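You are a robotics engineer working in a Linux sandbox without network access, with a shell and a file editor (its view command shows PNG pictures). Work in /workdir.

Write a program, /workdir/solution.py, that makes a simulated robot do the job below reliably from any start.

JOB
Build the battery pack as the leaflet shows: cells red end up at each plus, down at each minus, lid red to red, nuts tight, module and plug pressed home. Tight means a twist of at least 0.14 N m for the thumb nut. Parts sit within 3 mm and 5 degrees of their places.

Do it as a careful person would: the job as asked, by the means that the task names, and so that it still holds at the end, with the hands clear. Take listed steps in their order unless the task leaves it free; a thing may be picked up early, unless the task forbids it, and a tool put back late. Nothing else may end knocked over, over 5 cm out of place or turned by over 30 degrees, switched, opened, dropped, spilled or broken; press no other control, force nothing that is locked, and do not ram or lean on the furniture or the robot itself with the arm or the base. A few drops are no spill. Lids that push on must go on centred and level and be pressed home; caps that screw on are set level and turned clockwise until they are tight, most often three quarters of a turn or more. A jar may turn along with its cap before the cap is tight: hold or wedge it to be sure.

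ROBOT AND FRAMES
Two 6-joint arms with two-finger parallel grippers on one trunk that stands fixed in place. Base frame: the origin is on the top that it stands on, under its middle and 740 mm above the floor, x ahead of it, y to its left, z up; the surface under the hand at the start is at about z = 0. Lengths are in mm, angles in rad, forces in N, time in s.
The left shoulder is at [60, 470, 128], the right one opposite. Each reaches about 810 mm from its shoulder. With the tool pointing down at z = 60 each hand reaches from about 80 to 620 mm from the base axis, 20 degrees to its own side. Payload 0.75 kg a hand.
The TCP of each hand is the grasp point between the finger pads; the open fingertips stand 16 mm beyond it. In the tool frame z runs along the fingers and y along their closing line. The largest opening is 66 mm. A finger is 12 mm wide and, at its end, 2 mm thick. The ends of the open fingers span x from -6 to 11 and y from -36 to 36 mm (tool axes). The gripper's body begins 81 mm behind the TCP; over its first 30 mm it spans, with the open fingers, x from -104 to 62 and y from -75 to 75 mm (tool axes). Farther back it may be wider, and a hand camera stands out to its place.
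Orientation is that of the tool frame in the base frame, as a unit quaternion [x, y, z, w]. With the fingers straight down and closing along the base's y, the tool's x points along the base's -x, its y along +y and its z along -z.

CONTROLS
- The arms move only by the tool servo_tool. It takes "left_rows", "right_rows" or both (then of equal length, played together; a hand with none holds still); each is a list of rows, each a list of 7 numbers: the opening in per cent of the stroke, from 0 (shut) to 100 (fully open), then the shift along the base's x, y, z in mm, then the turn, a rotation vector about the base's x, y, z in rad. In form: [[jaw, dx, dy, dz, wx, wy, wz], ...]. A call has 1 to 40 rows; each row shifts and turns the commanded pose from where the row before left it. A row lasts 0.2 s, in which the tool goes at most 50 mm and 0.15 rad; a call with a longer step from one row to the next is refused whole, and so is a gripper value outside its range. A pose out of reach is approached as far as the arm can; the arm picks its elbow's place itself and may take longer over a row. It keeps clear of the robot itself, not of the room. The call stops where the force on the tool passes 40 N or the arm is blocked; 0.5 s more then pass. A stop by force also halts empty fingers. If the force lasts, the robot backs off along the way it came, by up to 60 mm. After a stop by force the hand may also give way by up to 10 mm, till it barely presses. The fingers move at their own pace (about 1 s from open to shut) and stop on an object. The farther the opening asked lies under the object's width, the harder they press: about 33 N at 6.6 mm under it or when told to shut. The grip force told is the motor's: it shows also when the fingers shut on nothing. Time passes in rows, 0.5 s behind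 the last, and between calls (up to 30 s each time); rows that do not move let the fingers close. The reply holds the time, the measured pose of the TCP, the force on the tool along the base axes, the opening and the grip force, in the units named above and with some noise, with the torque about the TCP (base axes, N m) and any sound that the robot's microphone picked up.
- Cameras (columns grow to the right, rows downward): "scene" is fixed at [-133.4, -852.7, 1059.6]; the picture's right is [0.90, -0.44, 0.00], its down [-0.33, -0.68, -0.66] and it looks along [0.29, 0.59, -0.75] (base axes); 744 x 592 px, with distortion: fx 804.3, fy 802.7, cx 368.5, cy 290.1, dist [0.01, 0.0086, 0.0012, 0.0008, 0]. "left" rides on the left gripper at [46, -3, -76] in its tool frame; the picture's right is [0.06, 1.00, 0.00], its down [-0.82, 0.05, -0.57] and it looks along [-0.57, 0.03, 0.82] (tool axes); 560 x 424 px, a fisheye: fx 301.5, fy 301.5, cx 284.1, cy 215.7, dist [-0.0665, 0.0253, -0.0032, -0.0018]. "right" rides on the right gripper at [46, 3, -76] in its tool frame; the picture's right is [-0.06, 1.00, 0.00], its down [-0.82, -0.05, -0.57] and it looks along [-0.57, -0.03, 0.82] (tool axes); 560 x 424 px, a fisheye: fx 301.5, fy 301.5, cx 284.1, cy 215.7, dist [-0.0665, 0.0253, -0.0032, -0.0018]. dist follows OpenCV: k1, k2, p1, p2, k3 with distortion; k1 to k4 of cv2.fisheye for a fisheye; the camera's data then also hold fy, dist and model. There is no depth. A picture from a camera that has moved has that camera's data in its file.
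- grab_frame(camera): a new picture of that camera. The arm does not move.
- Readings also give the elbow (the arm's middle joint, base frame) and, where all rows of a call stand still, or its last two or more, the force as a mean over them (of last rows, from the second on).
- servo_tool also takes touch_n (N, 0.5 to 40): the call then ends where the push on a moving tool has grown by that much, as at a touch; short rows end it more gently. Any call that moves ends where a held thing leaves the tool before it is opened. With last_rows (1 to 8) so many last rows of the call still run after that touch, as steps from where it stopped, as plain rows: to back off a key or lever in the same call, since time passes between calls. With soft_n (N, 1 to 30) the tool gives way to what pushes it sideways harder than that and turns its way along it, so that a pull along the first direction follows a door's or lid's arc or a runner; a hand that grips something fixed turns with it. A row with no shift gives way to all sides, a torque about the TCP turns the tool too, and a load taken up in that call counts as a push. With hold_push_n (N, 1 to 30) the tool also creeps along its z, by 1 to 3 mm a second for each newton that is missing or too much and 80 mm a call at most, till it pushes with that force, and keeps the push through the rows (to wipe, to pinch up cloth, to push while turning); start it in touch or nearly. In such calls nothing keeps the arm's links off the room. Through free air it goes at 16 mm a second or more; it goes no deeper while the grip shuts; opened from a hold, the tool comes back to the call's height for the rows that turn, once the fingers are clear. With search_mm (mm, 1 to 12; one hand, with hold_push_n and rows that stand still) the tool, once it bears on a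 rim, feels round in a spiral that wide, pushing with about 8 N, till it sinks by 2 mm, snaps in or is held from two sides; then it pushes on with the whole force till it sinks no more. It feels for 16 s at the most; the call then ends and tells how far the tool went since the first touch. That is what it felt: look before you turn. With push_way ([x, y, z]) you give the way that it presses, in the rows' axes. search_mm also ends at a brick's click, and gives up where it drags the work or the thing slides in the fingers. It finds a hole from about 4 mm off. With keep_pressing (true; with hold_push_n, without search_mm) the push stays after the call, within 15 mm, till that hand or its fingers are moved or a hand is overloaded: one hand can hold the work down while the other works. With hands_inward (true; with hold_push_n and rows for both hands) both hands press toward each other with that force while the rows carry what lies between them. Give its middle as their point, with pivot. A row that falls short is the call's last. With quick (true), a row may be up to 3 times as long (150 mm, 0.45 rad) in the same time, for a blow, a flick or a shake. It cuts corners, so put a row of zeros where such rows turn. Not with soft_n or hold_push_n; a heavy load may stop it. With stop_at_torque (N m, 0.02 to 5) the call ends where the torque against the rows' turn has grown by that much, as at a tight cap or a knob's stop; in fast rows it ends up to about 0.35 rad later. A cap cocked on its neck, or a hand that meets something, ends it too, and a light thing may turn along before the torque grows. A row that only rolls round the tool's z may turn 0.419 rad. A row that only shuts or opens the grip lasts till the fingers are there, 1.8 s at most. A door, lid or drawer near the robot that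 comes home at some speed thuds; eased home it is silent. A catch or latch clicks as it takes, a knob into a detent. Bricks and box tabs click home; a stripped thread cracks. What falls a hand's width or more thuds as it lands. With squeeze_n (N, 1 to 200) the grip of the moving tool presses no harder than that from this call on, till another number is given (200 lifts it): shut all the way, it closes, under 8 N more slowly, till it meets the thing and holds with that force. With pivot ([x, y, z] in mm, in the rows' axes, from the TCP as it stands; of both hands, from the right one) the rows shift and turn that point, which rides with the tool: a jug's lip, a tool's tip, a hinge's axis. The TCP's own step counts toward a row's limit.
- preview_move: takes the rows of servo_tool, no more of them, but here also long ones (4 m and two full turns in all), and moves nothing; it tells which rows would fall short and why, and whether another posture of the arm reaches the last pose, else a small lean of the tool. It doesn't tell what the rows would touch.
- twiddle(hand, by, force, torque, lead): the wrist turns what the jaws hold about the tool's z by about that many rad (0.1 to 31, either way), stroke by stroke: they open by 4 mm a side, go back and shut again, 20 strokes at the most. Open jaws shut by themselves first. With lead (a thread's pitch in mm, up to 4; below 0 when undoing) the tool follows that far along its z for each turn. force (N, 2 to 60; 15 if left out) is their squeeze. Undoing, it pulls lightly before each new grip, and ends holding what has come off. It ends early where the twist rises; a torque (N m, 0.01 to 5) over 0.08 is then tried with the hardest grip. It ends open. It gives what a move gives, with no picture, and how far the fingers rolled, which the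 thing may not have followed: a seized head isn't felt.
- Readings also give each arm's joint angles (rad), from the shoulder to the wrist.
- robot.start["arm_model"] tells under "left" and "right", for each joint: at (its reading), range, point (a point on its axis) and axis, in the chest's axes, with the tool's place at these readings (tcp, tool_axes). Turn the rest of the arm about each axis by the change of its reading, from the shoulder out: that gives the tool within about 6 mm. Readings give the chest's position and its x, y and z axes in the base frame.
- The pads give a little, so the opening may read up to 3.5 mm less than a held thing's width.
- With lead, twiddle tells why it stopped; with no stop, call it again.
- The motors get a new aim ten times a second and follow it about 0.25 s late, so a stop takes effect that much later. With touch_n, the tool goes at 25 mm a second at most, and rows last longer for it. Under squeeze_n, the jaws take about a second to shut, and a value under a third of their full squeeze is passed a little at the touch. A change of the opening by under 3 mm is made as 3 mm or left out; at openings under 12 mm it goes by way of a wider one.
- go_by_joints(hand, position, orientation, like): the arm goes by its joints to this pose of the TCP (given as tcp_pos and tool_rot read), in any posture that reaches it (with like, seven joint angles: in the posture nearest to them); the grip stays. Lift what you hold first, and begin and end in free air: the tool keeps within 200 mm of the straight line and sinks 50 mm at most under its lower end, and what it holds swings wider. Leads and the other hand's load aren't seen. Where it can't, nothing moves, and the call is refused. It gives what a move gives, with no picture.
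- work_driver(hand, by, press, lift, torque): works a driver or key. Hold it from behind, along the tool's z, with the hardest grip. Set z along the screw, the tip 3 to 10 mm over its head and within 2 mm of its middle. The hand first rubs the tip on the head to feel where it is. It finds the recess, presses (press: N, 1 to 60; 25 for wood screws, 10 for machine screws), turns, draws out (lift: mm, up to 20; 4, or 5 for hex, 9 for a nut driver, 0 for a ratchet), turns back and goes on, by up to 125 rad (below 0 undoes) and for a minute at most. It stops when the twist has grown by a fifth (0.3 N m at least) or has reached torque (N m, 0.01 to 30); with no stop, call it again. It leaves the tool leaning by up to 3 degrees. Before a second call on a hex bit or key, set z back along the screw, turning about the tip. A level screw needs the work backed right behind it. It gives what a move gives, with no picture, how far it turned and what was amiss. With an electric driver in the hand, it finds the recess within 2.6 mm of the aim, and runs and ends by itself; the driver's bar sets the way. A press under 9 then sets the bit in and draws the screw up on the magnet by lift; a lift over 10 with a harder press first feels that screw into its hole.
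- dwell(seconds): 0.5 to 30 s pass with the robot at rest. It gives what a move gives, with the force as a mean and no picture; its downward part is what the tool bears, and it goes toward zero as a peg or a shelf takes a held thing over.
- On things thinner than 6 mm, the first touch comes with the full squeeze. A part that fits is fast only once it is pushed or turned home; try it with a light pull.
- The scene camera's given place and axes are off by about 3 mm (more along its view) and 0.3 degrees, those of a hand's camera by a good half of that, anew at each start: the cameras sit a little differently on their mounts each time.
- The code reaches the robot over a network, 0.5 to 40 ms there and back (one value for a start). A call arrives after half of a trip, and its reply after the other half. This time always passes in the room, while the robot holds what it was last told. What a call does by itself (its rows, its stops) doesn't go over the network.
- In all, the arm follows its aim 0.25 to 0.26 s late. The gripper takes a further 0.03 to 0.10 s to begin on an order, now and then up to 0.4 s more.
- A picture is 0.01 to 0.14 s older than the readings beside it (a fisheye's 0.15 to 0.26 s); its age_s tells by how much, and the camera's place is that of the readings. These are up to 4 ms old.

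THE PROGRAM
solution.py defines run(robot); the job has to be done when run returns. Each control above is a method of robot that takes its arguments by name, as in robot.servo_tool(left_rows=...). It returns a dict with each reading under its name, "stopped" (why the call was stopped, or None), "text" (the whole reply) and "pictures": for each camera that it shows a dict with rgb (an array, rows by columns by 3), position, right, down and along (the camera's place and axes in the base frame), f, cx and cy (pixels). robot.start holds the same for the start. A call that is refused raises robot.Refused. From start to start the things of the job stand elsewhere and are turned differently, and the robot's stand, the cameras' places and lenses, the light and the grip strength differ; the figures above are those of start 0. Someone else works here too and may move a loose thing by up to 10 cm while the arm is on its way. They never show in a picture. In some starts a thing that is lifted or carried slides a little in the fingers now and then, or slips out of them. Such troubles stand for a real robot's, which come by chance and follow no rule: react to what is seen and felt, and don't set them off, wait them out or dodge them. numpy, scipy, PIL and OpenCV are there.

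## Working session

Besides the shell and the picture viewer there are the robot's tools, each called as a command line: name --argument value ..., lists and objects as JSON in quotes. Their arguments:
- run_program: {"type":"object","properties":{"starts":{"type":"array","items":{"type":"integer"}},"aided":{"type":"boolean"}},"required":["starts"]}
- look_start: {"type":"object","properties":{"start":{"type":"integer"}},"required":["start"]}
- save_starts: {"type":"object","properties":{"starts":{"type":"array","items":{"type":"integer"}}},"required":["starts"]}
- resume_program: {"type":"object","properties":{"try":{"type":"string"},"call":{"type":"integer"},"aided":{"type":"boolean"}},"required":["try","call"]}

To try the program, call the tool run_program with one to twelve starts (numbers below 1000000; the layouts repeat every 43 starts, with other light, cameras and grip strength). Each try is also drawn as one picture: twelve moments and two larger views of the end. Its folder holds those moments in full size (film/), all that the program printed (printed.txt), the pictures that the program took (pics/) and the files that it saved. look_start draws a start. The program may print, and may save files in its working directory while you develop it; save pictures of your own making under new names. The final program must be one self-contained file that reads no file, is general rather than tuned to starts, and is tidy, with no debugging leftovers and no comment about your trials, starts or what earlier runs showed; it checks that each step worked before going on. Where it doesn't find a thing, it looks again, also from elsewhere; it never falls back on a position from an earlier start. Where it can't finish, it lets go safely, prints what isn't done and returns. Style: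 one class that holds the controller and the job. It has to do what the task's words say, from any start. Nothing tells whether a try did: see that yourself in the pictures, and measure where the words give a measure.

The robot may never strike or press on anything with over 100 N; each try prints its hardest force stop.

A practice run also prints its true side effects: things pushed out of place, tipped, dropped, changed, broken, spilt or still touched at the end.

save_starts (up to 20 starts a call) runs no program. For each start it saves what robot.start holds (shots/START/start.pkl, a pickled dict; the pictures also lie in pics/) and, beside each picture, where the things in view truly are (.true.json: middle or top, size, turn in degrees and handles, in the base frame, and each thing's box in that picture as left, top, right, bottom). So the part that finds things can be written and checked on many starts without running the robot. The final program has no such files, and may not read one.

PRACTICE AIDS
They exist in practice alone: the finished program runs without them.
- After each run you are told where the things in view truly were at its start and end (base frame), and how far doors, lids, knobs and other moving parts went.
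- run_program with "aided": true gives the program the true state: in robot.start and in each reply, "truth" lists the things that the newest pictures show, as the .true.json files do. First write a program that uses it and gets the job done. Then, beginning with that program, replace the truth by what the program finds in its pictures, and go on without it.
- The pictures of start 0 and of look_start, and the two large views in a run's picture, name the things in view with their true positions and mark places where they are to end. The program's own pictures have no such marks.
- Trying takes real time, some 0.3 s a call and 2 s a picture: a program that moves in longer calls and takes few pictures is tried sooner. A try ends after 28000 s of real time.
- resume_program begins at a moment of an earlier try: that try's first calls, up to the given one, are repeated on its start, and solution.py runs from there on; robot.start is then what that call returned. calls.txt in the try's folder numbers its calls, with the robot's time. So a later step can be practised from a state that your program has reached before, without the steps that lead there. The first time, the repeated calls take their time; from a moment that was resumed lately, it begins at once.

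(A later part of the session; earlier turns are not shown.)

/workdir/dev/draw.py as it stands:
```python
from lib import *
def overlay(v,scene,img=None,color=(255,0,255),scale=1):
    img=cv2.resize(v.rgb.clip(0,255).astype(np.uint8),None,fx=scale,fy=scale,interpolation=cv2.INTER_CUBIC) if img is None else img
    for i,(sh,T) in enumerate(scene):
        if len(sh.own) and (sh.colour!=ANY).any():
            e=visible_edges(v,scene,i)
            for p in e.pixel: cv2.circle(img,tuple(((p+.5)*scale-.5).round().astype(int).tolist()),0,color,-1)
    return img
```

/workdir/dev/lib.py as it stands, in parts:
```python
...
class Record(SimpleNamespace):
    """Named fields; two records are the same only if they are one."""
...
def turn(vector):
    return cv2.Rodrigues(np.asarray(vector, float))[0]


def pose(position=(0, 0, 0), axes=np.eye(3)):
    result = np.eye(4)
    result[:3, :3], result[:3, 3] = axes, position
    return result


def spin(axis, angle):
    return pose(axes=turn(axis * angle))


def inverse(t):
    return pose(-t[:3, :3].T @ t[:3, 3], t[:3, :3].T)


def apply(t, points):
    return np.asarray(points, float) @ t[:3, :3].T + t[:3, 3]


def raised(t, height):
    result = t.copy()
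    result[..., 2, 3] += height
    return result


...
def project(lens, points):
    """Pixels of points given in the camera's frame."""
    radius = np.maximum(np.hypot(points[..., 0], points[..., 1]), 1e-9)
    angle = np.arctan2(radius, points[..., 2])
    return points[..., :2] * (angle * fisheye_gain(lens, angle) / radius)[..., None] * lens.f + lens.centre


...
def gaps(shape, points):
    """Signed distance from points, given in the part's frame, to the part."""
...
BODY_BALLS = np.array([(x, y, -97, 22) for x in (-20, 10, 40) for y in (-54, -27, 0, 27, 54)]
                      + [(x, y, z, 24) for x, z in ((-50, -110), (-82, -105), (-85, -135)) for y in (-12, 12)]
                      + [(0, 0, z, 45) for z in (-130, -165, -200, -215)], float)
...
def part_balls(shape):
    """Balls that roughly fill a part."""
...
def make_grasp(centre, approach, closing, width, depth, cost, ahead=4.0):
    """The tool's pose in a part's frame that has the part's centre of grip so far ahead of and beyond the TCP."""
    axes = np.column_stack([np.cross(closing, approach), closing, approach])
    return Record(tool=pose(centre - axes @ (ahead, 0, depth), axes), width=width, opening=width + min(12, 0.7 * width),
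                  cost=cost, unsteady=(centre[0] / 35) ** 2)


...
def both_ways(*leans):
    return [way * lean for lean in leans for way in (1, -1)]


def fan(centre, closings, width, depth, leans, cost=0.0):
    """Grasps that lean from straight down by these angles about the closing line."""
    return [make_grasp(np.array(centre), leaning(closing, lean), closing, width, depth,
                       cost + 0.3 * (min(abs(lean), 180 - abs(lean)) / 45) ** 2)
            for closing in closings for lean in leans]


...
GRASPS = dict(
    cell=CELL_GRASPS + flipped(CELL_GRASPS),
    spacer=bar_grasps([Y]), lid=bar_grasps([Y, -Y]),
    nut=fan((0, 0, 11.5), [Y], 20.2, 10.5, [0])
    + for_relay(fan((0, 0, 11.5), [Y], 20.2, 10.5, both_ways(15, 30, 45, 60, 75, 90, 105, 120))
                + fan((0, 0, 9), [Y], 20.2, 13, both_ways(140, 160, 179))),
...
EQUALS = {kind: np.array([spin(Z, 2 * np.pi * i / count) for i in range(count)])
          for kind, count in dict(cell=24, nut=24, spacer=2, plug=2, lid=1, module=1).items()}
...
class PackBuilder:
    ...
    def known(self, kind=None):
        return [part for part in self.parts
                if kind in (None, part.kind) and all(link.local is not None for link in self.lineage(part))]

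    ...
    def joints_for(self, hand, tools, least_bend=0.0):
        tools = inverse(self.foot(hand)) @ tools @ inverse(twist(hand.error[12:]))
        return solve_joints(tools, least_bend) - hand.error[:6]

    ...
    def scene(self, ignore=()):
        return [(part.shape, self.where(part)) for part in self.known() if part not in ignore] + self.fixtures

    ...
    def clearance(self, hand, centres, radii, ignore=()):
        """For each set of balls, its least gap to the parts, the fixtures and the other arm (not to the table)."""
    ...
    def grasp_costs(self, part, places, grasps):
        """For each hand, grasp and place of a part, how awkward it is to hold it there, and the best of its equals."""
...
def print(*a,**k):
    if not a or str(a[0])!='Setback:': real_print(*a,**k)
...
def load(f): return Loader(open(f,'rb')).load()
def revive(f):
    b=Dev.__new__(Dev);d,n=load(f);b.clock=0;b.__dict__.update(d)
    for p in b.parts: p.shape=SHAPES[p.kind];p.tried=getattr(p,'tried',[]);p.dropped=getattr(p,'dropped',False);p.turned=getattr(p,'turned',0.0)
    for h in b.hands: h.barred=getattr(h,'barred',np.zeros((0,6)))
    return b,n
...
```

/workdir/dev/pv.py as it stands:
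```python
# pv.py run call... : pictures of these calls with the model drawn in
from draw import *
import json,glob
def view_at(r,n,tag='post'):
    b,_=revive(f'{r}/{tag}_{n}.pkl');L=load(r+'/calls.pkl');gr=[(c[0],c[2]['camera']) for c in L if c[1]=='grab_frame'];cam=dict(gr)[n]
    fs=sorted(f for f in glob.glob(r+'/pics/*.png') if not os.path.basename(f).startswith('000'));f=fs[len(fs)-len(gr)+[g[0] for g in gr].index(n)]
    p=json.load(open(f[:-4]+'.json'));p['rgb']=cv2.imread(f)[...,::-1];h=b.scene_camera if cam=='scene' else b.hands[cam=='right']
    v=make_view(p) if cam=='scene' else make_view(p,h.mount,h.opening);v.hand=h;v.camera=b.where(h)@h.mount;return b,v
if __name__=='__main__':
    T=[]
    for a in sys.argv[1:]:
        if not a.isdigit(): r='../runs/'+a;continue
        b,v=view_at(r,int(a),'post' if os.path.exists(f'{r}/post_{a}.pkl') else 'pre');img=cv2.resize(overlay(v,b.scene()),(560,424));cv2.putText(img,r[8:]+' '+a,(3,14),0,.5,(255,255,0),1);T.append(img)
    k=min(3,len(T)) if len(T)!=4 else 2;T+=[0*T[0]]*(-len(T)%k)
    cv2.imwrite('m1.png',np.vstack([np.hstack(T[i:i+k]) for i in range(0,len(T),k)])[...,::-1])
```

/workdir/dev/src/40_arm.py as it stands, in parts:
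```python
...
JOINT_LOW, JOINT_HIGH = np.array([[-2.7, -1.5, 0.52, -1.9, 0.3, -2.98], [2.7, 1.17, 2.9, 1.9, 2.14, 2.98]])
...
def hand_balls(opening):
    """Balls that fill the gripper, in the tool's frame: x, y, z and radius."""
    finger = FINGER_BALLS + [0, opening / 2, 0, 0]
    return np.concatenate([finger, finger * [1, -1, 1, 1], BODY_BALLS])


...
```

View /workdir/dev/m1.png

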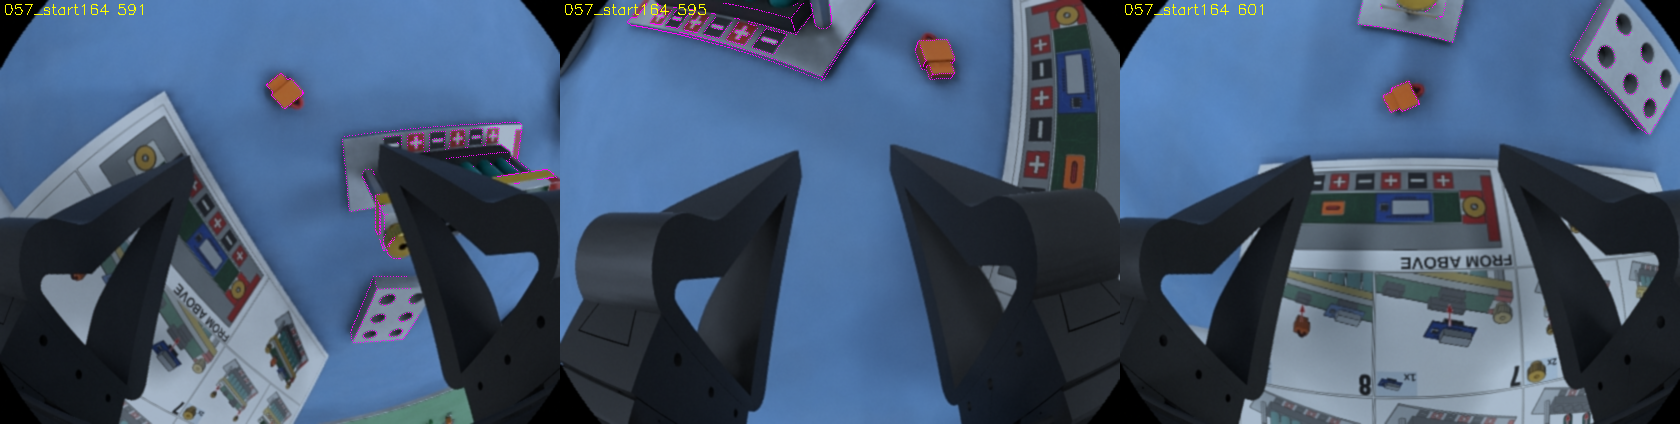

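```bash
cd /workdir/dev; export OMP_NUM_THREADS=1; cat src/40_arm.py; cat > t30.py <<E
from draw import *
b,n=revive('../runs/057_start164/ck_601.pkl')
part=b.parts[13];W=b.where(part);print(W.round(2)); print('leaflet',b.fixtures[-1][1].round(2),'cradle',b.where(b.cradle).round(2))
for gi,g in enumerate(GRASPS['plug']):
  for e in EQUALS['plug']:
    tool=W@e@g.tool
    if not(abs(tool[2,1])<0.13 and tool[2,2]<-0.45): continue
    balls=hand_balls(g.opening);body=balls[:,2]<-90;balls[body,3]+=6
    c=apply(tool,balls[:,:3])
    out=[]
    for nm,(shape,where) in zip([p.kind for p in b.known() if p is not part]+['f%d'%i for i in range(9)],b.scene([part])):
        d=gaps(shape,apply(inverse(where),c))-balls[:,3]
        if d.min()<8: out.append((nm,round(d.min(),1),balls[d.argmin()].round().tolist()))
    rr=[]
    for h in b.hands:
        j=np.stack([b.joints_for(h,raised(tool,z)) for z in (0,35)]);rr.append(round(np.minimum(j-JOINT_LOW,JOINT_HIGH-j).min(),2))
    print(gi,tool[:3,2].round(2),'x',tool[:3,0].round(1),'above %.1f'%(c[:,2]-balls[:,3]).min(),rr,out)
E
python t30.py
```

```text
# ---------------------------------------------------------------- the arms

SHOULDERS = dict(left=np.array([60, 470, 128.1]), right=np.array([60, -470, 128.1]))
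JOINT_AXES, LAST_JOINT = (Z, Y, Y, Z, Y, Z), np.eye(6)[5]
LINKS = np.array([[0, 0, 0], [59.55, 0, 300], [0, 0, 200], [0, 0, 100], [0, 0, 104.7], [0, 0, 95]])
UPPER_ARM, FOREARM, HAND = length(LINKS[1]), 300.0, 199.7
ELBOW_OFFSET = np.arctan2(LINKS[1, 0], LINKS[1, 2])
JOINT_LOW, JOINT_HIGH = np.array([[-2.7, -1.5, 0.52, -1.9, 0.3, -2.98], [2.7, 1.17, 2.9, 1.9, 2.14, 2.98]])
PLAY = np.array([5.5, 10, 6, 1.5, 2, 3]) * 1e-3
MASSES = [(1, (20, 0, 190), 0.8), (2, (0, 0, 180), 1.2), (5, (0, 0, -20), 0.9)]
SOFTNESS = np.array([0, 18, 23, 0, 0, 0]) * 1e-6
COMPLIANCE = np.array([2.6, 2.8, 3.2, 12, 15, 12]) * 1e-6
STROKE = 66.1


def chain(joints):
    """The frames of the six joints and of the tool, from the shoulder."""
    frames, end = [], np.eye(4)
    for axis, angle, link in zip(JOINT_AXES, joints, LINKS):
        frames.append(end @ spin(axis, angle))
        end = frames[-1] @ pose(link)
    return frames + [end]


def solve_joints(tools, least_bend=0.0):
    """Joint angles, elbow up, for tool poses given from the shoulder; out of reach the elbow is bent least."""
    axes = tools[..., :3, :3]
    wrist = tools[..., :3, 3] - HAND * axes[..., 2]
    swing, out = np.arctan2(wrist[..., 1], wrist[..., 0]), length(wrist[..., :2])
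    bend = np.arccos(((length(wrist) ** 2 - UPPER_ARM ** 2 - FOREARM ** 2) / (2 * UPPER_ARM * FOREARM)).clip(-1, 1))
    bend = np.maximum(bend, least_bend)
    lean = np.arctan2(out, wrist[..., 2]) - np.arctan2(FOREARM * np.sin(bend), UPPER_ARM + FOREARM * np.cos(bend))
    forearm = Rotation.from_euler("ZY", np.stack([swing, lean + bend], -1).reshape(-1, 2)).as_matrix()
    rest = np.swapaxes(forearm.reshape(axes.shape), -1, -2) @ axes
    return np.stack([swing, lean - ELBOW_OFFSET, bend + ELBOW_OFFSET, np.arctan2(rest[..., 1, 2], rest[..., 0, 2]),
                     np.arccos(rest[..., 2, 2].clip(-1, 1)), np.arctan2(rest[..., 2, 1], -rest[..., 2, 0])], -1)


def droop(joints):
    """How far each joint must be led against the arm's weight."""
    frames = chain(joints)
    masses = [(apply(frames[i], place), mass) for i, place, mass in MASSES]
    return SOFTNESS * [sum(mass * np.cross(at - frames[j][:3, 3], Z) for at, mass in masses[max(0, min(j - 1, 2)):])
                       @ frames[j][:3, :3] @ JOINT_AXES[j] for j in range(6)]


def ramp(distance, speed):
    """The share of a move that is done after each row, starting and ending gently."""
    return (1 - np.cos(np.linspace(0, np.pi, 3 + int(np.ceil(8 * distance / speed))))) / 2


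def finger_balls():
    balls = []
    for z in (14.5, 12, 9, 5.5, 1.5, -3, -8.5, -15, -23, -32, -43, -56):
        back, front = -0.36 * (16 - z), 9.7 + 0.21 * (16 - z)
        inner, outer = 0.1 * (16 - z), min(2.7 + 0.4 * (16 - z), 28)
        radius = (outer - inner) / 2
        balls += [(x, inner + radius, z, radius) for x in np.linspace(back + radius * 0.8, front - radius * 0.8, 4)]
    return np.array(balls)


FINGER_BALLS = finger_balls()
BODY_BALLS = np.array([(x, y, -97, 22) for x in (-20, 10, 40) for y in (-54, -27, 0, 27, 54)]
                      + [(x, y, z, 24) for x, z in ((-50, -110), (-82, -105), (-85, -135)) for y in (-12, 12)]
                      + [(0, 0, z, 45) for z in (-130, -165, -200, -215)], float)


def hand_balls(opening):
    """Balls that fill the gripper, in the tool's frame: x, y, z and radius."""
    finger = FINGER_BALLS + [0, opening / 2, 0, 0]
    return np.concatenate([finger, finger * [1, -1, 1, 1], BODY_BALLS])


def part_balls(shape):
    """Balls that roughly fill a part."""
    size = shape.high - shape.low
    radius = size.min() / 2
    lines = [np.linspace(low + radius, high - radius, 1 + int(np.ceil((high - low) / radius - 2.1)))
             for low, high in zip(shape.low, shape.high)]
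    centres = np.stack(np.meshgrid(*lines), -1).reshape(-1, 3)
    return np.c_[centres, np.full(len(centres), radius)]


TRUNK = [(make_shape([disc(ANY, 0, 0, 49, (0, 45)), disc(ANY, 0, 0, 42, (45, 105))]), np.eye(4)),
         (make_shape([disc(ANY, 0, 0, 28, (0, 560))]), pose((0, 0, 85), turn(-0.38 * Y)))]
ARM_FOOT = make_shape([disc(ANY, 0, 0, 115, (0, 14)), disc(ANY, 0, 0, 75, (14, 170)),
                       box(ANY, (-215, 0), span(110), (0, 55))])
TRUNK += [(ARM_FOOT, pose(shoulder * (X + Y))) for shoulder in SHOULDERS.values()]
PARKED = np.array([0, -0.35, 1.9, 0, 1.59, 0])
[[ -0.94  -0.    -0.35 381.78]
 [ -0.35   0.     0.94 -43.86]
 [ -0.     1.    -0.     5.7 ]
 [  0.     0.     0.     1.  ]]
leaflet [[ -0.07   0.89   0.45 433.73]
 [ -1.    -0.06  -0.03  51.65]
 [  0.    -0.45   0.89   0.  ]
 [  0.     0.     0.     1.  ]] cradle [[  0.96   0.27   0.   230.1 ]
 [ -0.27   0.96   0.     0.79]
 [  0.    -0.     1.     0.05]
 [  0.     0.     0.     1.  ]]
1 [ 0.28 -0.77 -0.57] x [-0.2  0.5 -0.8] above -0.3 [np.float64(-0.25), np.float64(-0.33)] [('cell', np.float64(6.8), [-20.0, -54.0, -97.0, 28.0]), ('spacer', np.float64(1.7), [-20.0, -54.0, -97.0, 28.0]), ('lid', np.float64(-1.9), [-20.0, -54.0, -97.0, 28.0]), ('nut', np.float64(7.1), [-20.0, -54.0, -97.0, 28.0])]
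2 [ 0.28 -0.77 -0.57] x [ 0.2 -0.5  0.8] above -26.8 [np.float64(-0.31), np.float64(-0.33)] [('cradle', np.float64(6.3), [-10.0, 29.0, -32.0, 9.0]), ('stand', np.float64(-32.1), [-85.0, -12.0, -135.0, 30.0]), ('cell', np.float64(7.9), [40.0, 54.0, -97.0, 28.0]), ('spacer', np.float64(3.1), [40.0, 54.0, -97.0, 28.0]), ('lid', np.float64(-4.2), [40.0, 54.0, -97.0, 28.0]), ('nut', np.float64(0.1), [40.0, 54.0, -97.0, 28.0])]
3 [ 0.24 -0.66 -0.71] x [-0.2  0.7 -0.7] above 0.1 [np.float64(-0.06), np.float64(-0.33)] [('cradle', np.float64(1.1), [-20.0, -54.0, -97.0, 28.0]), ('cell', np.float64(6.0), [-20.0, -54.0, -97.0, 28.0]), ('spacer', np.float64(0.7), [-20.0, -54.0, -97.0, 28.0]), ('lid', np.float64(-8.4), [-20.0, -54.0, -97.0, 28.0]), ('nut', np.float64(-8.3), [-20.0, -54.0, -97.0, 28.0])]
4 [ 0.24 -0.66 -0.71] x [ 0.2 -0.7  0.7] above -1.3 [np.float64(-0.07), np.float64(-0.33)] [('cradle', np.float64(-1.3), [40.0, 54.0, -97.0, 28.0]), ('stand', np.float64(-21.2), [-82.0, -12.0, -105.0, 30.0]), ('cell', np.float64(4.7), [10.0, 54.0, -97.0, 28.0]), ('spacer', np.float64(-0.7), [10.0, 54.0, -97.0, 28.0]), ('lid', np.float64(-4.3), [10.0, 54.0, -97.0, 28.0]), ('nut', np.float64(-13.8), [40.0, 54.0, -97.0, 28.0])]
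5 [ 0.2  -0.54 -0.82] x [-0.3  0.8 -0.6] above 0.6 [np.float64(0.15), np.float64(-0.33)] [('cradle', np.float64(-5.7), [-20.0, -54.0, -97.0, 28.0]), ('cell', np.float64(3.6), [10.0, -54.0, -97.0, 28.0]), ('spacer', np.float64(-1.9), [10.0, -54.0, -97.0, 28.0]), ('lid', np.float64(-7.8), [10.0, -54.0, -97.0, 28.0]), ('nut', np.float64(-18.6), [-20.0, -54.0, -97.0, 28.0])]
6 [ 0.2  -0.54 -0.82] x [ 0.3 -0.8  0.6] above 1.4 [np.float64(0.13), np.float64(-0.33)] [('cradle', np.float64(-1.7), [10.0, 54.0, -97.0, 28.0]), ('stand', np.float64(4.3), [-82.0, -12.0, -105.0, 30.0]), ('cell', np.float64(4.3), [10.0, 54.0, -97.0, 28.0]), ('spacer', np.float64(-1.4), [10.0, 54.0, -97.0, 28.0]), ('lid', np.float64(-10.7), [10.0, 54.0, -97.0, 28.0]), ('nut', np.float64(-13.0), [40.0, 54.0, -97.0, 28.0])]
7 [ 0.11 -0.29 -0.95] x [-0.3  0.9 -0.3] above 1.7 [np.float64(0.44), np.float64(0.1)] [('cradle', np.float64(-8.0), [10.0, -54.0, -97.0, 28.0]), ('cell', np.float64(7.9), [40.0, -54.0, -97.0, 28.0]), ('spacer', np.float64(3.1), [40.0, -54.0, -97.0, 28.0]), ('lid', np.float64(-5.4), [10.0, -54.0, -97.0, 28.0]), ('nut', np.float64(-20.7), [10.0, -54.0, -97.0, 28.0])]
8 [ 0.11 -0.29 -0.95] x [ 0.3 -0.9  0.3] above 2.2 [np.float64(0.09), np.float64(0.02)] [('cradle', np.float64(-5.2), [10.0, 54.0, -97.0, 28.0]), ('cell', np.float64(6.9), [-20.0, 54.0, -97.0, 28.0]), ('spacer', np.float64(1.5), [-20.0, 54.0, -97.0, 28.0]), ('lid', np.float64(-8.3), [-20.0, 54.0, -97.0, 28.0]), ('nut', np.float64(-17.2), [10.0, 54.0, -97.0, 28.0])]
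9 [ 0. -0. -1.] x [-0.3  0.9 -0. ] above 3.1 [np.float64(-0.32), np.float64(0.39)] [('cradle', np.float64(-1.9), [40.0, -54.0, -97.0, 28.0]), ('lid', np.float64(1.8), [40.0, -54.0, -97.0, 28.0]), ('nut', np.float64(-13.7), [40.0, -54.0, -97.0, 28.0])]
10 [ 0. -0. -1.] x [ 0.3 -0.9  0. ] above 3.1 [np.float64(-0.0), np.float64(0.37)] [('cradle', np.float64(-1.0), [-20.0, 54.0, -97.0, 28.0]), ('lid', np.float64(2.1), [-20.0, 54.0, -97.0, 28.0]), ('nut', np.float64(-13.4), [-20.0, 54.0, -97.0, 28.0])]
11 [-0.11  0.29 -0.95] x [-0.3  0.9  0.3] above 2.2 [np.float64(-0.32), np.float64(0.5)] [('nut', np.float64(3.2), [40.0, -54.0, -97.0, 28.0]), ('f4', np.float64(-2.8), [-20.0, 54.0, -97.0, 28.0])]
12 [-0.11  0.29 -0.95] x [ 0.3 -0.9 -0.3] above 1.7 [np.float64(-0.32), np.float64(0.49)] [('f4', np.float64(-8.7), [40.0, -54.0, -97.0, 28.0])]
13 [-0.2   0.54 -0.82] x [-0.3  0.8  0.6] above 1.4 [np.float64(-0.32), np.float64(0.52)] [('f4', np.float64(-22.9), [-82.0, 12.0, -105.0, 30.0])]
14 [-0.2   0.54 -0.82] x [ 0.3 -0.8 -0.6] above 0.6 [np.float64(-0.32), np.float64(0.52)] [('f4', np.float64(-28.5), [40.0, -54.0, -97.0, 28.0])]
16 [ 0.28 -0.77 -0.57] x [-0.2  0.5 -0.8] above -0.3 [np.float64(-0.25), np.float64(-0.33)] [('cell', np.float64(6.8), [-20.0, -54.0, -97.0, 28.0]), ('spacer', np.float64(1.7), [-20.0, -54.0, -97.0, 28.0]), ('lid', np.float64(-1.9), [-20.0, -54.0, -97.0, 28.0]), ('nut', np.float64(7.1), [-20.0, -54.0, -97.0, 28.0])]
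17 [ 0.28 -0.77 -0.57] x [ 0.2 -0.5  0.8] above -26.8 [np.float64(-0.31), np.float64(-0.33)] [('cradle', np.float64(6.3), [-10.0, 29.0, -32.0, 9.0]), ('stand', np.float64(-32.1), [-85.0, -12.0, -135.0, 30.0]), ('cell', np.float64(7.9), [40.0, 54.0, -97.0, 28.0]), ('spacer', np.float64(3.1), [40.0, 54.0, -97.0, 28.0]), ('lid', np.float64(-4.2), [40.0, 54.0, -97.0, 28.0]), ('nut', np.float64(0.1), [40.0, 54.0, -97.0, 28.0])]
18 [ 0.24 -0.66 -0.71] x [-0.2  0.7 -0.7] above 0.1 [np.float64(-0.06), np.float64(-0.33)] [('cradle', np.float64(1.1), [-20.0, -54.0, -97.0, 28.0]), ('cell', np.float64(6.0), [-20.0, -54.0, -97.0, 28.0]), ('spacer', np.float64(0.7), [-20.0, -54.0, -97.0, 28.0]), ('lid', np.float64(-8.4), [-20.0, -54.0, -97.0, 28.0]), ('nut', np.float64(-8.3), [-20.0, -54.0, -97.0, 28.0])]
19 [ 0.24 -0.66 -0.71] x [ 0.2 -0.7  0.7] above -1.3 [np.float64(-0.07), np.float64(-0.33)] [('cradle', np.float64(-1.3), [40.0, 54.0, -97.0, 28.0]), ('stand', np.float64(-21.2), [-82.0, -12.0, -105.0, 30.0]), ('cell', np.float64(4.7), [10.0, 54.0, -97.0, 28.0]), ('spacer', np.float64(-0.7), [10.0, 54.0, -97.0, 28.0]), ('lid', np.float64(-4.3), [10.0, 54.0, -97.0, 28.0]), ('nut', np.float64(-13.8), [40.0, 54.0, -97.0, 28.0])]
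20 [ 0.2  -0.54 -0.82] x [-0.3  0.8 -0.6] above 0.6 [np.float64(0.15), np.float64(-0.33)] [('cradle', np.float64(-5.7), [-20.0, -54.0, -97.0, 28.0]), ('cell', np.float64(3.6), [10.0, -54.0, -97.0, 28.0]), ('spacer', np.float64(-1.9), [10.0, -54.0, -97.0, 28.0]), ('lid', np.float64(-7.8), [10.0, -54.0, -97.0, 28.0]), ('nut', np.float64(-18.6), [-20.0, -54.0, -97.0, 28.0])]
21 [ 0.2  -0.54 -0.82] x [ 0.3 -0.8  0.6] above 1.4 [np.float64(0.13), np.float64(-0.33)] [('cradle', np.float64(-1.7), [10.0, 54.0, -97.0, 28.0]), ('stand', np.float64(4.3), [-82.0, -12.0, -105.0, 30.0]), ('cell', np.float64(4.3), [10.0, 54.0, -97.0, 28.0]), ('spacer', np.float64(-1.4), [10.0, 54.0, -97.0, 28.0]), ('lid', np.float64(-10.7), [10.0, 54.0, -97.0, 28.0]), ('nut', np.float64(-13.0), [40.0, 54.0, -97.0, 28.0])]
22 [ 0.11 -0.29 -0.95] x [-0.3  0.9 -0.3] above 1.7 [np.float64(0.44), np.float64(0.1)] [('cradle', np.float64(-8.0), [10.0, -54.0, -97.0, 28.0]), ('cell', np.float64(7.9), [40.0, -54.0, -97.0, 28.0]), ('spacer', np.float64(3.1), [40.0, -54.0, -97.0, 28.0]), ('lid', np.float64(-5.4), [10.0, -54.0, -97.0, 28.0]), ('nut', np.float64(-20.7), [10.0, -54.0, -97.0, 28.0])]
23 [ 0.11 -0.29 -0.95] x [ 0.3 -0.9  0.3] above 2.2 [np.float64(0.09), np.float64(0.02)] [('cradle', np.float64(-5.2), [10.0, 54.0, -97.0, 28.0]), ('cell', np.float64(6.9), [-20.0, 54.0, -97.0, 28.0]), ('spacer', np.float64(1.5), [-20.0, 54.0, -97.0, 28.0]), ('lid', np.float64(-8.3), [-20.0, 54.0, -97.0, 28.0]), ('nut', np.float64(-17.2), [10.0, 54.0, -97.0, 28.0])]
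24 [ 0. -0. -1.] x [-0.3  0.9 -0. ] above 3.1 [np.float64(-0.32), np.float64(0.39)] [('cradle', np.float64(-1.9), [40.0, -54.0, -97.0, 28.0]), ('lid', np.float64(1.8), [40.0, -54.0, -97.0, 28.0]), ('nut', np.float64(-13.7), [40.0, -54.0, -97.0, 28.0])]
25 [ 0. -0. -1.] x [ 0.3 -0.9  0. ] above 3.1 [np.float64(-0.0), np.float64(0.37)] [('cradle', np.float64(-1.0), [-20.0, 54.0, -97.0, 28.0]), ('lid', np.float64(2.1), [-20.0, 54.0, -97.0, 28.0]), ('nut', np.float64(-13.4), [-20.0, 54.0, -97.0, 28.0])]
26 [-0.11  0.29 -0.95] x [-0.3  0.9  0.3] above 2.2 [np.float64(-0.32), np.float64(0.5)] [('nut', np.float64(3.2), [40.0, -54.0, -97.0, 28.0]), ('f4', np.float64(-2.8), [-20.0, 54.0, -97.0, 28.0])]
27 [-0.11  0.29 -0.95] x [ 0.3 -0.9 -0.3] above 1.7 [np.float64(-0.32), np.float64(0.49)] [('f4', np.float64(-8.7), [40.0, -54.0, -97.0, 28.0])]
28 [-0.2   0.54 -0.82] x [-0.3  0.8  0.6] above 1.4 [np.float64(-0.32), np.float64(0.52)] [('f4', np.float64(-22.9), [-82.0, 12.0, -105.0, 30.0])]
29 [-0.2   0.54 -0.82] x [ 0.3 -0.8 -0.6] above 0.6 [np.float64(-0.32), np.float64(0.52)] [('f4', np.float64(-28.5), [40.0, -54.0, -97.0, 28.0])]
```

```bash
cd /workdir/dev; export OMP_NUM_THREADS=1; grep -n "plug\|module" src/20_parts.py; sed -n '/def plug_/,/^$/p' src/20_parts.py; cat > t31.py <<E
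from draw import *
import glob,re
rng=np.random.default_rng(1)
for kind,tag in (('plug','press in the plug'),('module','press in the module'),('nut','set on thumb nut 2')):
  tot=bad=hard=0
  for d in sorted(glob.glob('../runs/05[567]_start*')):
    ns=[int(l.split()[0]) for l in open(d+'/log.txt') if 'checkpoint '+tag in l]
    if not ns: continue
    b,n=revive(f'{d}/ck_{ns[0]}.pkl')
    ps=[p for p in b.known(kind) if p.parent is None]
    if not ps: continue
    part=ps[0];W=b.where(part);P=[]
    for i in range(60):
        a=rng.uniform(0,6.28);w=pose(W[:3,3]+rng.uniform(40,100)*np.array([np.cos(a),np.sin(a),0]),turn(rng.uniform(-.3,.3)*Z)@W[:3,:3])
        balls=part_balls(part.shape)
        if b.clearance(None,apply(w,balls[:,:3])[None],balls[:,3],[part])[0]>15: P.append(w)
    c=b.grasp_costs(part,P,GRASPS[kind])[0].min((0,1))
    tot+=len(P);bad+=np.isinf(c).sum();hard+=((c>5)&np.isfinite(c)).sum()
    if np.isinf(c).any() and len(sys.argv)>1: print(d[-8:],[P[i][:2,3].round().tolist() for i in np.flatnonzero(np.isinf(c))][:6])
  print(kind,tot,'none',bad,'hard',hard)
E
time python t31.py v
```

```text
94:    module=[box(BLUE, span(46), span(26), (8.1, 9.3)), box(STEEL, span(29.4, -5), span(12.5), (9.3, 18.2)),
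97:    plug=[box(ORANGE, span(18.6), span(11.4), (8.1, 22.5)), box(ORANGE, span(14), span(7.1), (0, 8.1)),
start146 [[519.0, -97.0], [546.0, -86.0], [536.0, -116.0], [562.0, -142.0], [565.0, -136.0], [543.0, -117.0]]
start150 [[457.0, -138.0]]
start155 [[489.0, -264.0], [464.0, -229.0], [451.0, -223.0], [466.0, -221.0]]
start158 [[433.0, -239.0], [380.0, -239.0]]
start159 [[461.0, -281.0], [462.0, -288.0], [470.0, -284.0]]
start163 [[589.0, -206.0]]
start164 [[400.0, -92.0]]
start116 [[480.0, -288.0], [441.0, -285.0], [419.0, -278.0]]
start143 [[457.0, -218.0]]
start166 [[473.0, -145.0]]
plug 1865 none 28 hard 0
module 1523 none 0 hard 1
start156 [[578.0, -215.0], [575.0, -226.0]]
nut 1508 none 2 hard 0
real	1m6.120s
user	1m1.608s
sys	0m0.776s
```

```bash
cd /workdir/dev; sed -n 60,119p src/20_parts.py; grep -A12 '"orange link plug"' ../shots/164/pics/000_scene.true.json | head -40; python - <<E
import json
d=json.load(open('/workdir/shots/164/pics/000_scene.true.json'))
for t in (d if isinstance(d,list) else d['things']):
  if 'plug' in t['name']: print(t)
E
```

```text
        solids += [disc(PIT, x, 0, 10.4, paint(BLOCK_TOP)),
                   box(DARK if i % 2 else RED, span(16.3, x), span(16.2, -25.2), paint(PLATE_TOP)),
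                   box(WHITE, span(11, x), span(2.7, -25.2), paint(PLATE_TOP, 2))]
        if i % 2 == 0:
            solids += [box(WHITE, span(2.7, x), span(11, -25.2), paint(PLATE_TOP, 2))]
    for x in STUDS:
        solids += [disc(STEEL, x, 0, 5.1, (PLATE_TOP, POST_TOP)), disc(STEEL, x, 0, 2.4, (POST_TOP, STUD_TOP))]
    return solids


def lid_solids():
    solids = [box(WHITE, span(174), span(30), (0, LID_HEIGHT)), box(GREEN, span(134.1), span(27.6), paint(LID_HEIGHT))]
    solids += [box(RED, (-87.02, -68.1), (7.4 * side, 15.02 * side), (0, LID_HEIGHT + 0.02)) for side in (1, -1)]
    solids += [box(RED, (-87.04, -86.6), span(30.06), (0, LID_HEIGHT - 0.02))]
    solids += [disc(DARK, x, 0, 3.6, paint(LID_HEIGHT)) for x in STUDS]
    for x, y, long, wide in ((MODULE_X, 8.5, 36.4, 9.4), (MODULE_X, -8.5, 24.5, 9.2), (PLUG_X, 0, 18.2, 11.7)):
        solids += [box(BLACK, span(long, x), span(wide, y), (LID_HEIGHT + 0.02, HEADER_TOP)),
                   box(PIT, span(long - 3, x), span(wide - 3, y), paint(HEADER_TOP))]
    return solids


SHAPES = {kind: make_shape(solids) for kind, solids in dict(
    cradle=cradle_solids(),
    stand=[box(GREY, span(116), span(80), (0, STAND_TOP))]
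    + [disc(DARK, x, y, 9.9, paint(STAND_TOP)) for x, y in STAND_HOLES],
    cell=[disc(TEAL, 0, 0, 9, span(2 * CELL_HALF)), disc(RED, 0, 0, 9.03, (25.2, 30.8)),
          disc(RED, 0, 0, 8, paint(CELL_HALF)), disc(STEEL, 0, 0, 3.4, paint(CELL_HALF, 2)),
          disc(STEEL, 0, 0, 6.9, (-CELL_HALF - 0.25, -CELL_HALF))],
    spacer=[box(YELLOW, span(174), span(30), (0, SPACER_HEIGHT))]
    + [disc(ANY, x, 0, 10.2, paint(SPACER_HEIGHT)) for x in SOCKETS]
    + [disc(ANY, x, 0, 3.6, paint(SPACER_HEIGHT)) for x in STUDS],
    lid=lid_solids(),
    nut=[disc(BRASS, 0, 0, 6.7, (0, 2.1)), disc(BRASS, 0, 0, 4.9, (2.1, 6.9)), disc(BRASS, 0, 0, 10.16, (6.9, 15.4)),
         disc(BRASS, 0, 0, 9.4, (15.4, 16)), disc(ANY, 0, 0, 2.6, paint(16)), disc(ANY, 0, 0, 2.6, paint(0, 0))],
    module=[box(BLUE, span(46), span(26), (8.1, 9.3)), box(STEEL, span(29.4, -5), span(12.5), (9.3, 18.2)),
            box(BLACK, span(7.2, 16.2), span(5.1), (9.3, 10.5)), box(BLACK, span(32.4), span(4.5, 8.5), (0, 8.1)),
            box(BLACK, span(20.5), span(4.5, -8.5), (0, 8.1))],
    plug=[box(ORANGE, span(18.6), span(11.4), (8.1, 22.5)), box(ORANGE, span(14), span(7.1), (0, 8.1)),
          box(ANY, span(12), span(3), (22.5, 32))]).items()}


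def gaps(shape, points):
    """Signed distance from points, given in the part's frame, to the part."""
    nearest = np.full(points.shape[:-1], np.inf)
    for is_round, centre, half in zip(shape.round, shape.centre, shape.half):
        if half[2] > 0.2:
            out = abs(points - centre) - half
            if is_round:
                out[..., 0], out[..., 1] = length(points[..., :2] - centre[:2]) - half[0], -np.inf
            nearest = np.minimum(nearest, length(np.maximum(out, 0)) + np.minimum(out.max(-1), 0))
    return nearest


def gaps_to(scene, points):
    return np.min([gaps(shape, apply(inverse(where), points)) for shape, where in scene], axis=0)


def corners_of(shape):
    """The corners of a part's box, and the points half way between them."""
    return np.stack(np.meshgrid(*np.linspace(shape.low, shape.high, 3).T), -1).reshape(-1, 3)
{"time_s": 0.0, "things": [{"name": "cell cradle", "centre": [230.0, 5.0, 45.0], "size": [196.0, 72.0, 91.0], "yaw": -14.0, "tilt": 0, "foot_top_z": [0.0, 91.0], "box": [335, 211, 462, 360]}, {"name": "teal cell", "centre": [350.0, 176.0, 38.0], "size": [18.0, 18.0, 65.0], "yaw": -120.0, "tilt": 0, "foot_top_z": [5.0, 70.0], "box": [235, 298, 246, 320]}, {"name": "teal cell", "centre": [335.0, 228.0, 38.0], "size": [18.0, 18.0, 65.0], "yaw": -70.0, "tilt": 180, "foot_top_z": [5.0, 70.0]}, {"name": "teal cell", "centre": [297.0, 163.0, 38.0], "size": [18.0, 18.0, 65.0], "yaw": -20.0, "tilt": 0, "foot_top_z": [5.0, 70.0], "box": [263, 316, 283, 340]}, {"name": "teal cell", "centre": [316.0, 196.0, 38.0], "size": [18.0, 18.0, 65.0], "yaw": 30.0, "tilt": 180, "foot_top_z": [5.0, 70.0], "box": [233, 325, 254, 349]}, {"name": "teal cell", "centre": [159.0, 294.0, 9.0], "size": [18.0, 18.0, 65.0], "yaw": -136.0, "tilt": 90, "foot_top_z":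 [0.0, 18.0], "box": [268, 458, 293, 515]}, {"name": "teal cell", "centre": [331.0, 143.0, 38.0], "size": [18.0, 18.0, 65.0], "yaw": 130.0, "tilt": 180, "foot_top_z": [5.0, 70.0], "box": [254, 286, 274, 312]}, {"name": "yellow cell spacer", "centre": [207.0, -227.0, 6.0], "size": [174.0, 30.0, 12.0], "yaw": 107.0, "tilt": 0, "foot_top_z": [0.0, 12.0], "box": [488, 120, 557, 236]}, {"name": "contact lid", "centre": [289.0, -245.0, 10.0], "size": [174.0, 30.0, 19.0], "yaw": -90.0, "tilt": 0, "foot_top_z": [0.0, 19.0], "box": [436, 84, 533, 182]}, {"name": "thumb nut", "centre": [339.0, -158.0, 8.0], "size": [21.0, 21.0, 16.0], "yaw": -36.0, "tilt": 0, "foot_top_z": [0.0, 16.0], "box": [410, 141, 426, 158]}, {"name": "thumb nut", "centre": [206.0, -93.0, 8.0], "size": [21.0, 21.0, 16.0], "yaw": -92.0, "tilt": 0, "foot_top_z": [0.0, 16.0], "box": [451, 235, 468, 251]}, {"name": "blue protection module", "centre": [253.0, 384.0, 9.0], "size": [46.0, 26.0, 19.0], "yaw": 11.0, "tilt": 0, "foot_top_z": [0.0, 19.0], "box": [175, 504, 185, 509]}, {"name": "orange link plug", "centre": [339.0, -108.0, 6.0], "size": [19.0, 12.0, 32.0], "yaw": -165.0, "tilt": 90, "foot_top_z": [0.0, 12.0], "box": [385, 163, 403, 185]}, {"name": "cell stand", "centre": [333.0, 186.0, 10.0], "size": [116.0, 80.0, 20.0], "yaw": -120.0, "tilt": 0, "foot_top_z": [0.0, 20.0], "box": [225, 286, 296, 368]}, {"name": "battery pack leaflet", "centre": [530.0, 46.0, 133.0], "size": [420.0, 193.0, 265.0], "yaw": -93.0, "tilt": 0, "foot_top_z": [0.0, 265.0], "box": [-16, -14, 374, 313]}]}
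{'name': 'orange link plug', 'centre': [339.0, -108.0, 6.0], 'size': [19.0, 12.0, 32.0], 'yaw': -165.0, 'tilt': 90, 'foot_top_z': [0.0, 12.0], 'box': [385, 163, 403, 185]}
```

```bash
cd /workdir/dev; export OMP_NUM_THREADS=1; python - <<E
from draw import *
from pv import view_at
T=[]
for n in (591,595,601):
    b,v=view_at('../runs/057_start164',n)
    p=b.parts[13];c=project(v.lens,apply(inverse(v.camera),apply(b.where(p),(0,0,14)))).astype(int)
    T.append(cv2.resize(v.rgb[c[1]-35:c[1]+35,c[0]-35:c[0]+35].clip(0,255).astype(np.uint8),None,fx=6,fy=6,interpolation=cv2.INTER_CUBIC))
cv2.imwrite('m1.png',np.hstack(T)[...,::-1])
E
```

```text
(no output)
```

View /workdir/dev/m1.png

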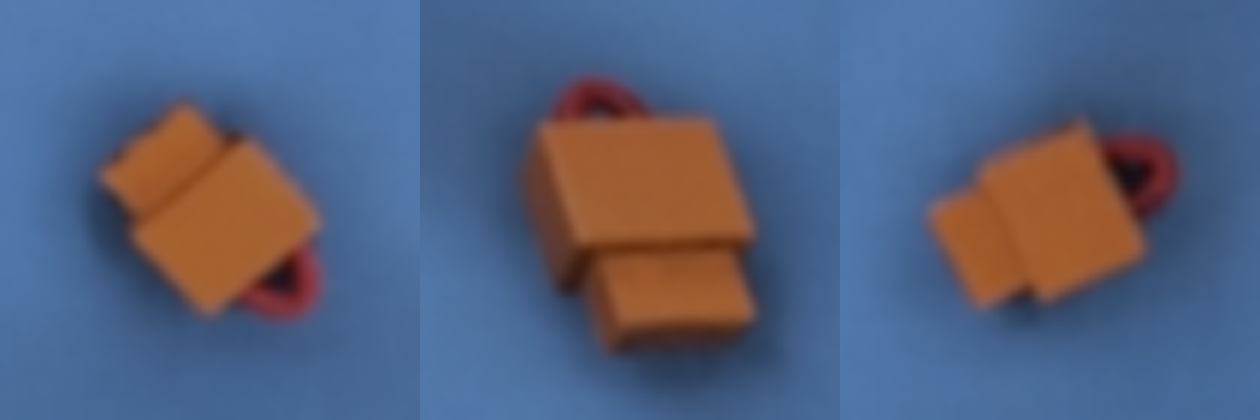

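```bash
cd /workdir/dev; export OMP_NUM_THREADS=1; cat > t32.py <<E
from draw import *
import glob,re,lib
rng=np.random.default_rng(1)
kind,tag='plug','press in the plug'
base=GRASPS[kind]
def lengthwise(leans): 
    return [make_grasp(np.array([0,0,16.]),turn(np.radians(l)*Z)@-Y,c,32,10.7,0.5) for c in (Z,-Z) for l in leans]
def skew(gs,a): return [Record(**{**vars(g),'tool':pose((0,0,15.5))@spin(Y,s*np.radians(a))@pose((0,0,-15.5))@g.tool}) for g in gs for s in (1,-1)]
def side(gs,a): return [Record(**{**vars(g),'tool':pose((0,1,15.5))@spin(Z,s*np.radians(a))@pose((0,0,-15.5))@g.tool}) for g in gs for s in (1,-1)]
V=dict(len=lengthwise([0,18,-18,35,-35]),skew15=skew(base,15),skew25=skew(base,25),side7=side(base,7),
  more=fan((0, 0, 15.5), [X, -X], 18.6, 13.5, both_ways(63,81,99,116,135)))
res={k:0 for k in V};res['none']=0;res['soft']=0;res['soft+len']=0
for d in sorted(glob.glob('../runs/05[567]_start*')):
    ns=[int(l.split()[0]) for l in open(d+'/log.txt') if 'checkpoint '+tag in l]
    if not ns: continue
    b,n=revive(f'{d}/ck_{ns[0]}.pkl')
    ps=[p for p in b.known(kind) if p.parent is None]
    if not ps: continue
    part=ps[0];W=b.where(part);P=[]
    for i in range(100):
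        a=rng.uniform(0,6.28);w=pose(W[:3,3]+rng.uniform(40,100)*np.array([np.cos(a),np.sin(a),0]),turn(rng.uniform(-.3,.3)*Z)@W[:3,:3])
        balls=part_balls(part.shape)
        if b.clearance(None,apply(w,balls[:,:3])[None],balls[:,3],[part])[0]>15: P.append(w)
    c=b.grasp_costs(part,P,base)[0].min((0,1));P=[p for p,x in zip(P,c) if np.isinf(x)]
    if not P: continue
    res['none']+=len(P)
    for k,g in V.items(): res[k]+=np.isinf(b.grasp_costs(part,P,g)[0].min((0,1))).sum()
    lib.BODY_BALLS[:,3]-=6
    res['soft']+=np.isinf(b.grasp_costs(part,P,base)[0].min((0,1))).sum()
    res['soft+len']+=np.isinf(b.grasp_costs(part,P,base+V['len'])[0].min((0,1))).sum()
    lib.BODY_BALLS[:,3]+=6
print(res)
E
time python t32.py
```

```text
{'len': np.int64(56), 'skew15': np.int64(26), 'skew25': np.int64(13), 'side7': np.int64(40), 'more': np.int64(49), 'none': 56, 'soft': np.int64(40), 'soft+len': np.int64(40)}
real	0m28.054s
user	0m23.873s
sys	0m0.167s
```

```bash
cd /workdir/dev; export OMP_NUM_THREADS=1; sed -i 's/c,32,10.7,0.5/c,32,13.5,0.5/' t32.py; time python t32.py
```

```text
{'len': np.int64(12), 'skew15': np.int64(26), 'skew25': np.int64(13), 'side7': np.int64(40), 'more': np.int64(49), 'none': 56, 'soft': np.int64(40), 'soft+len': np.int64(5)}
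real	0m25.503s
user	0m23.236s
sys	0m0.172s
```

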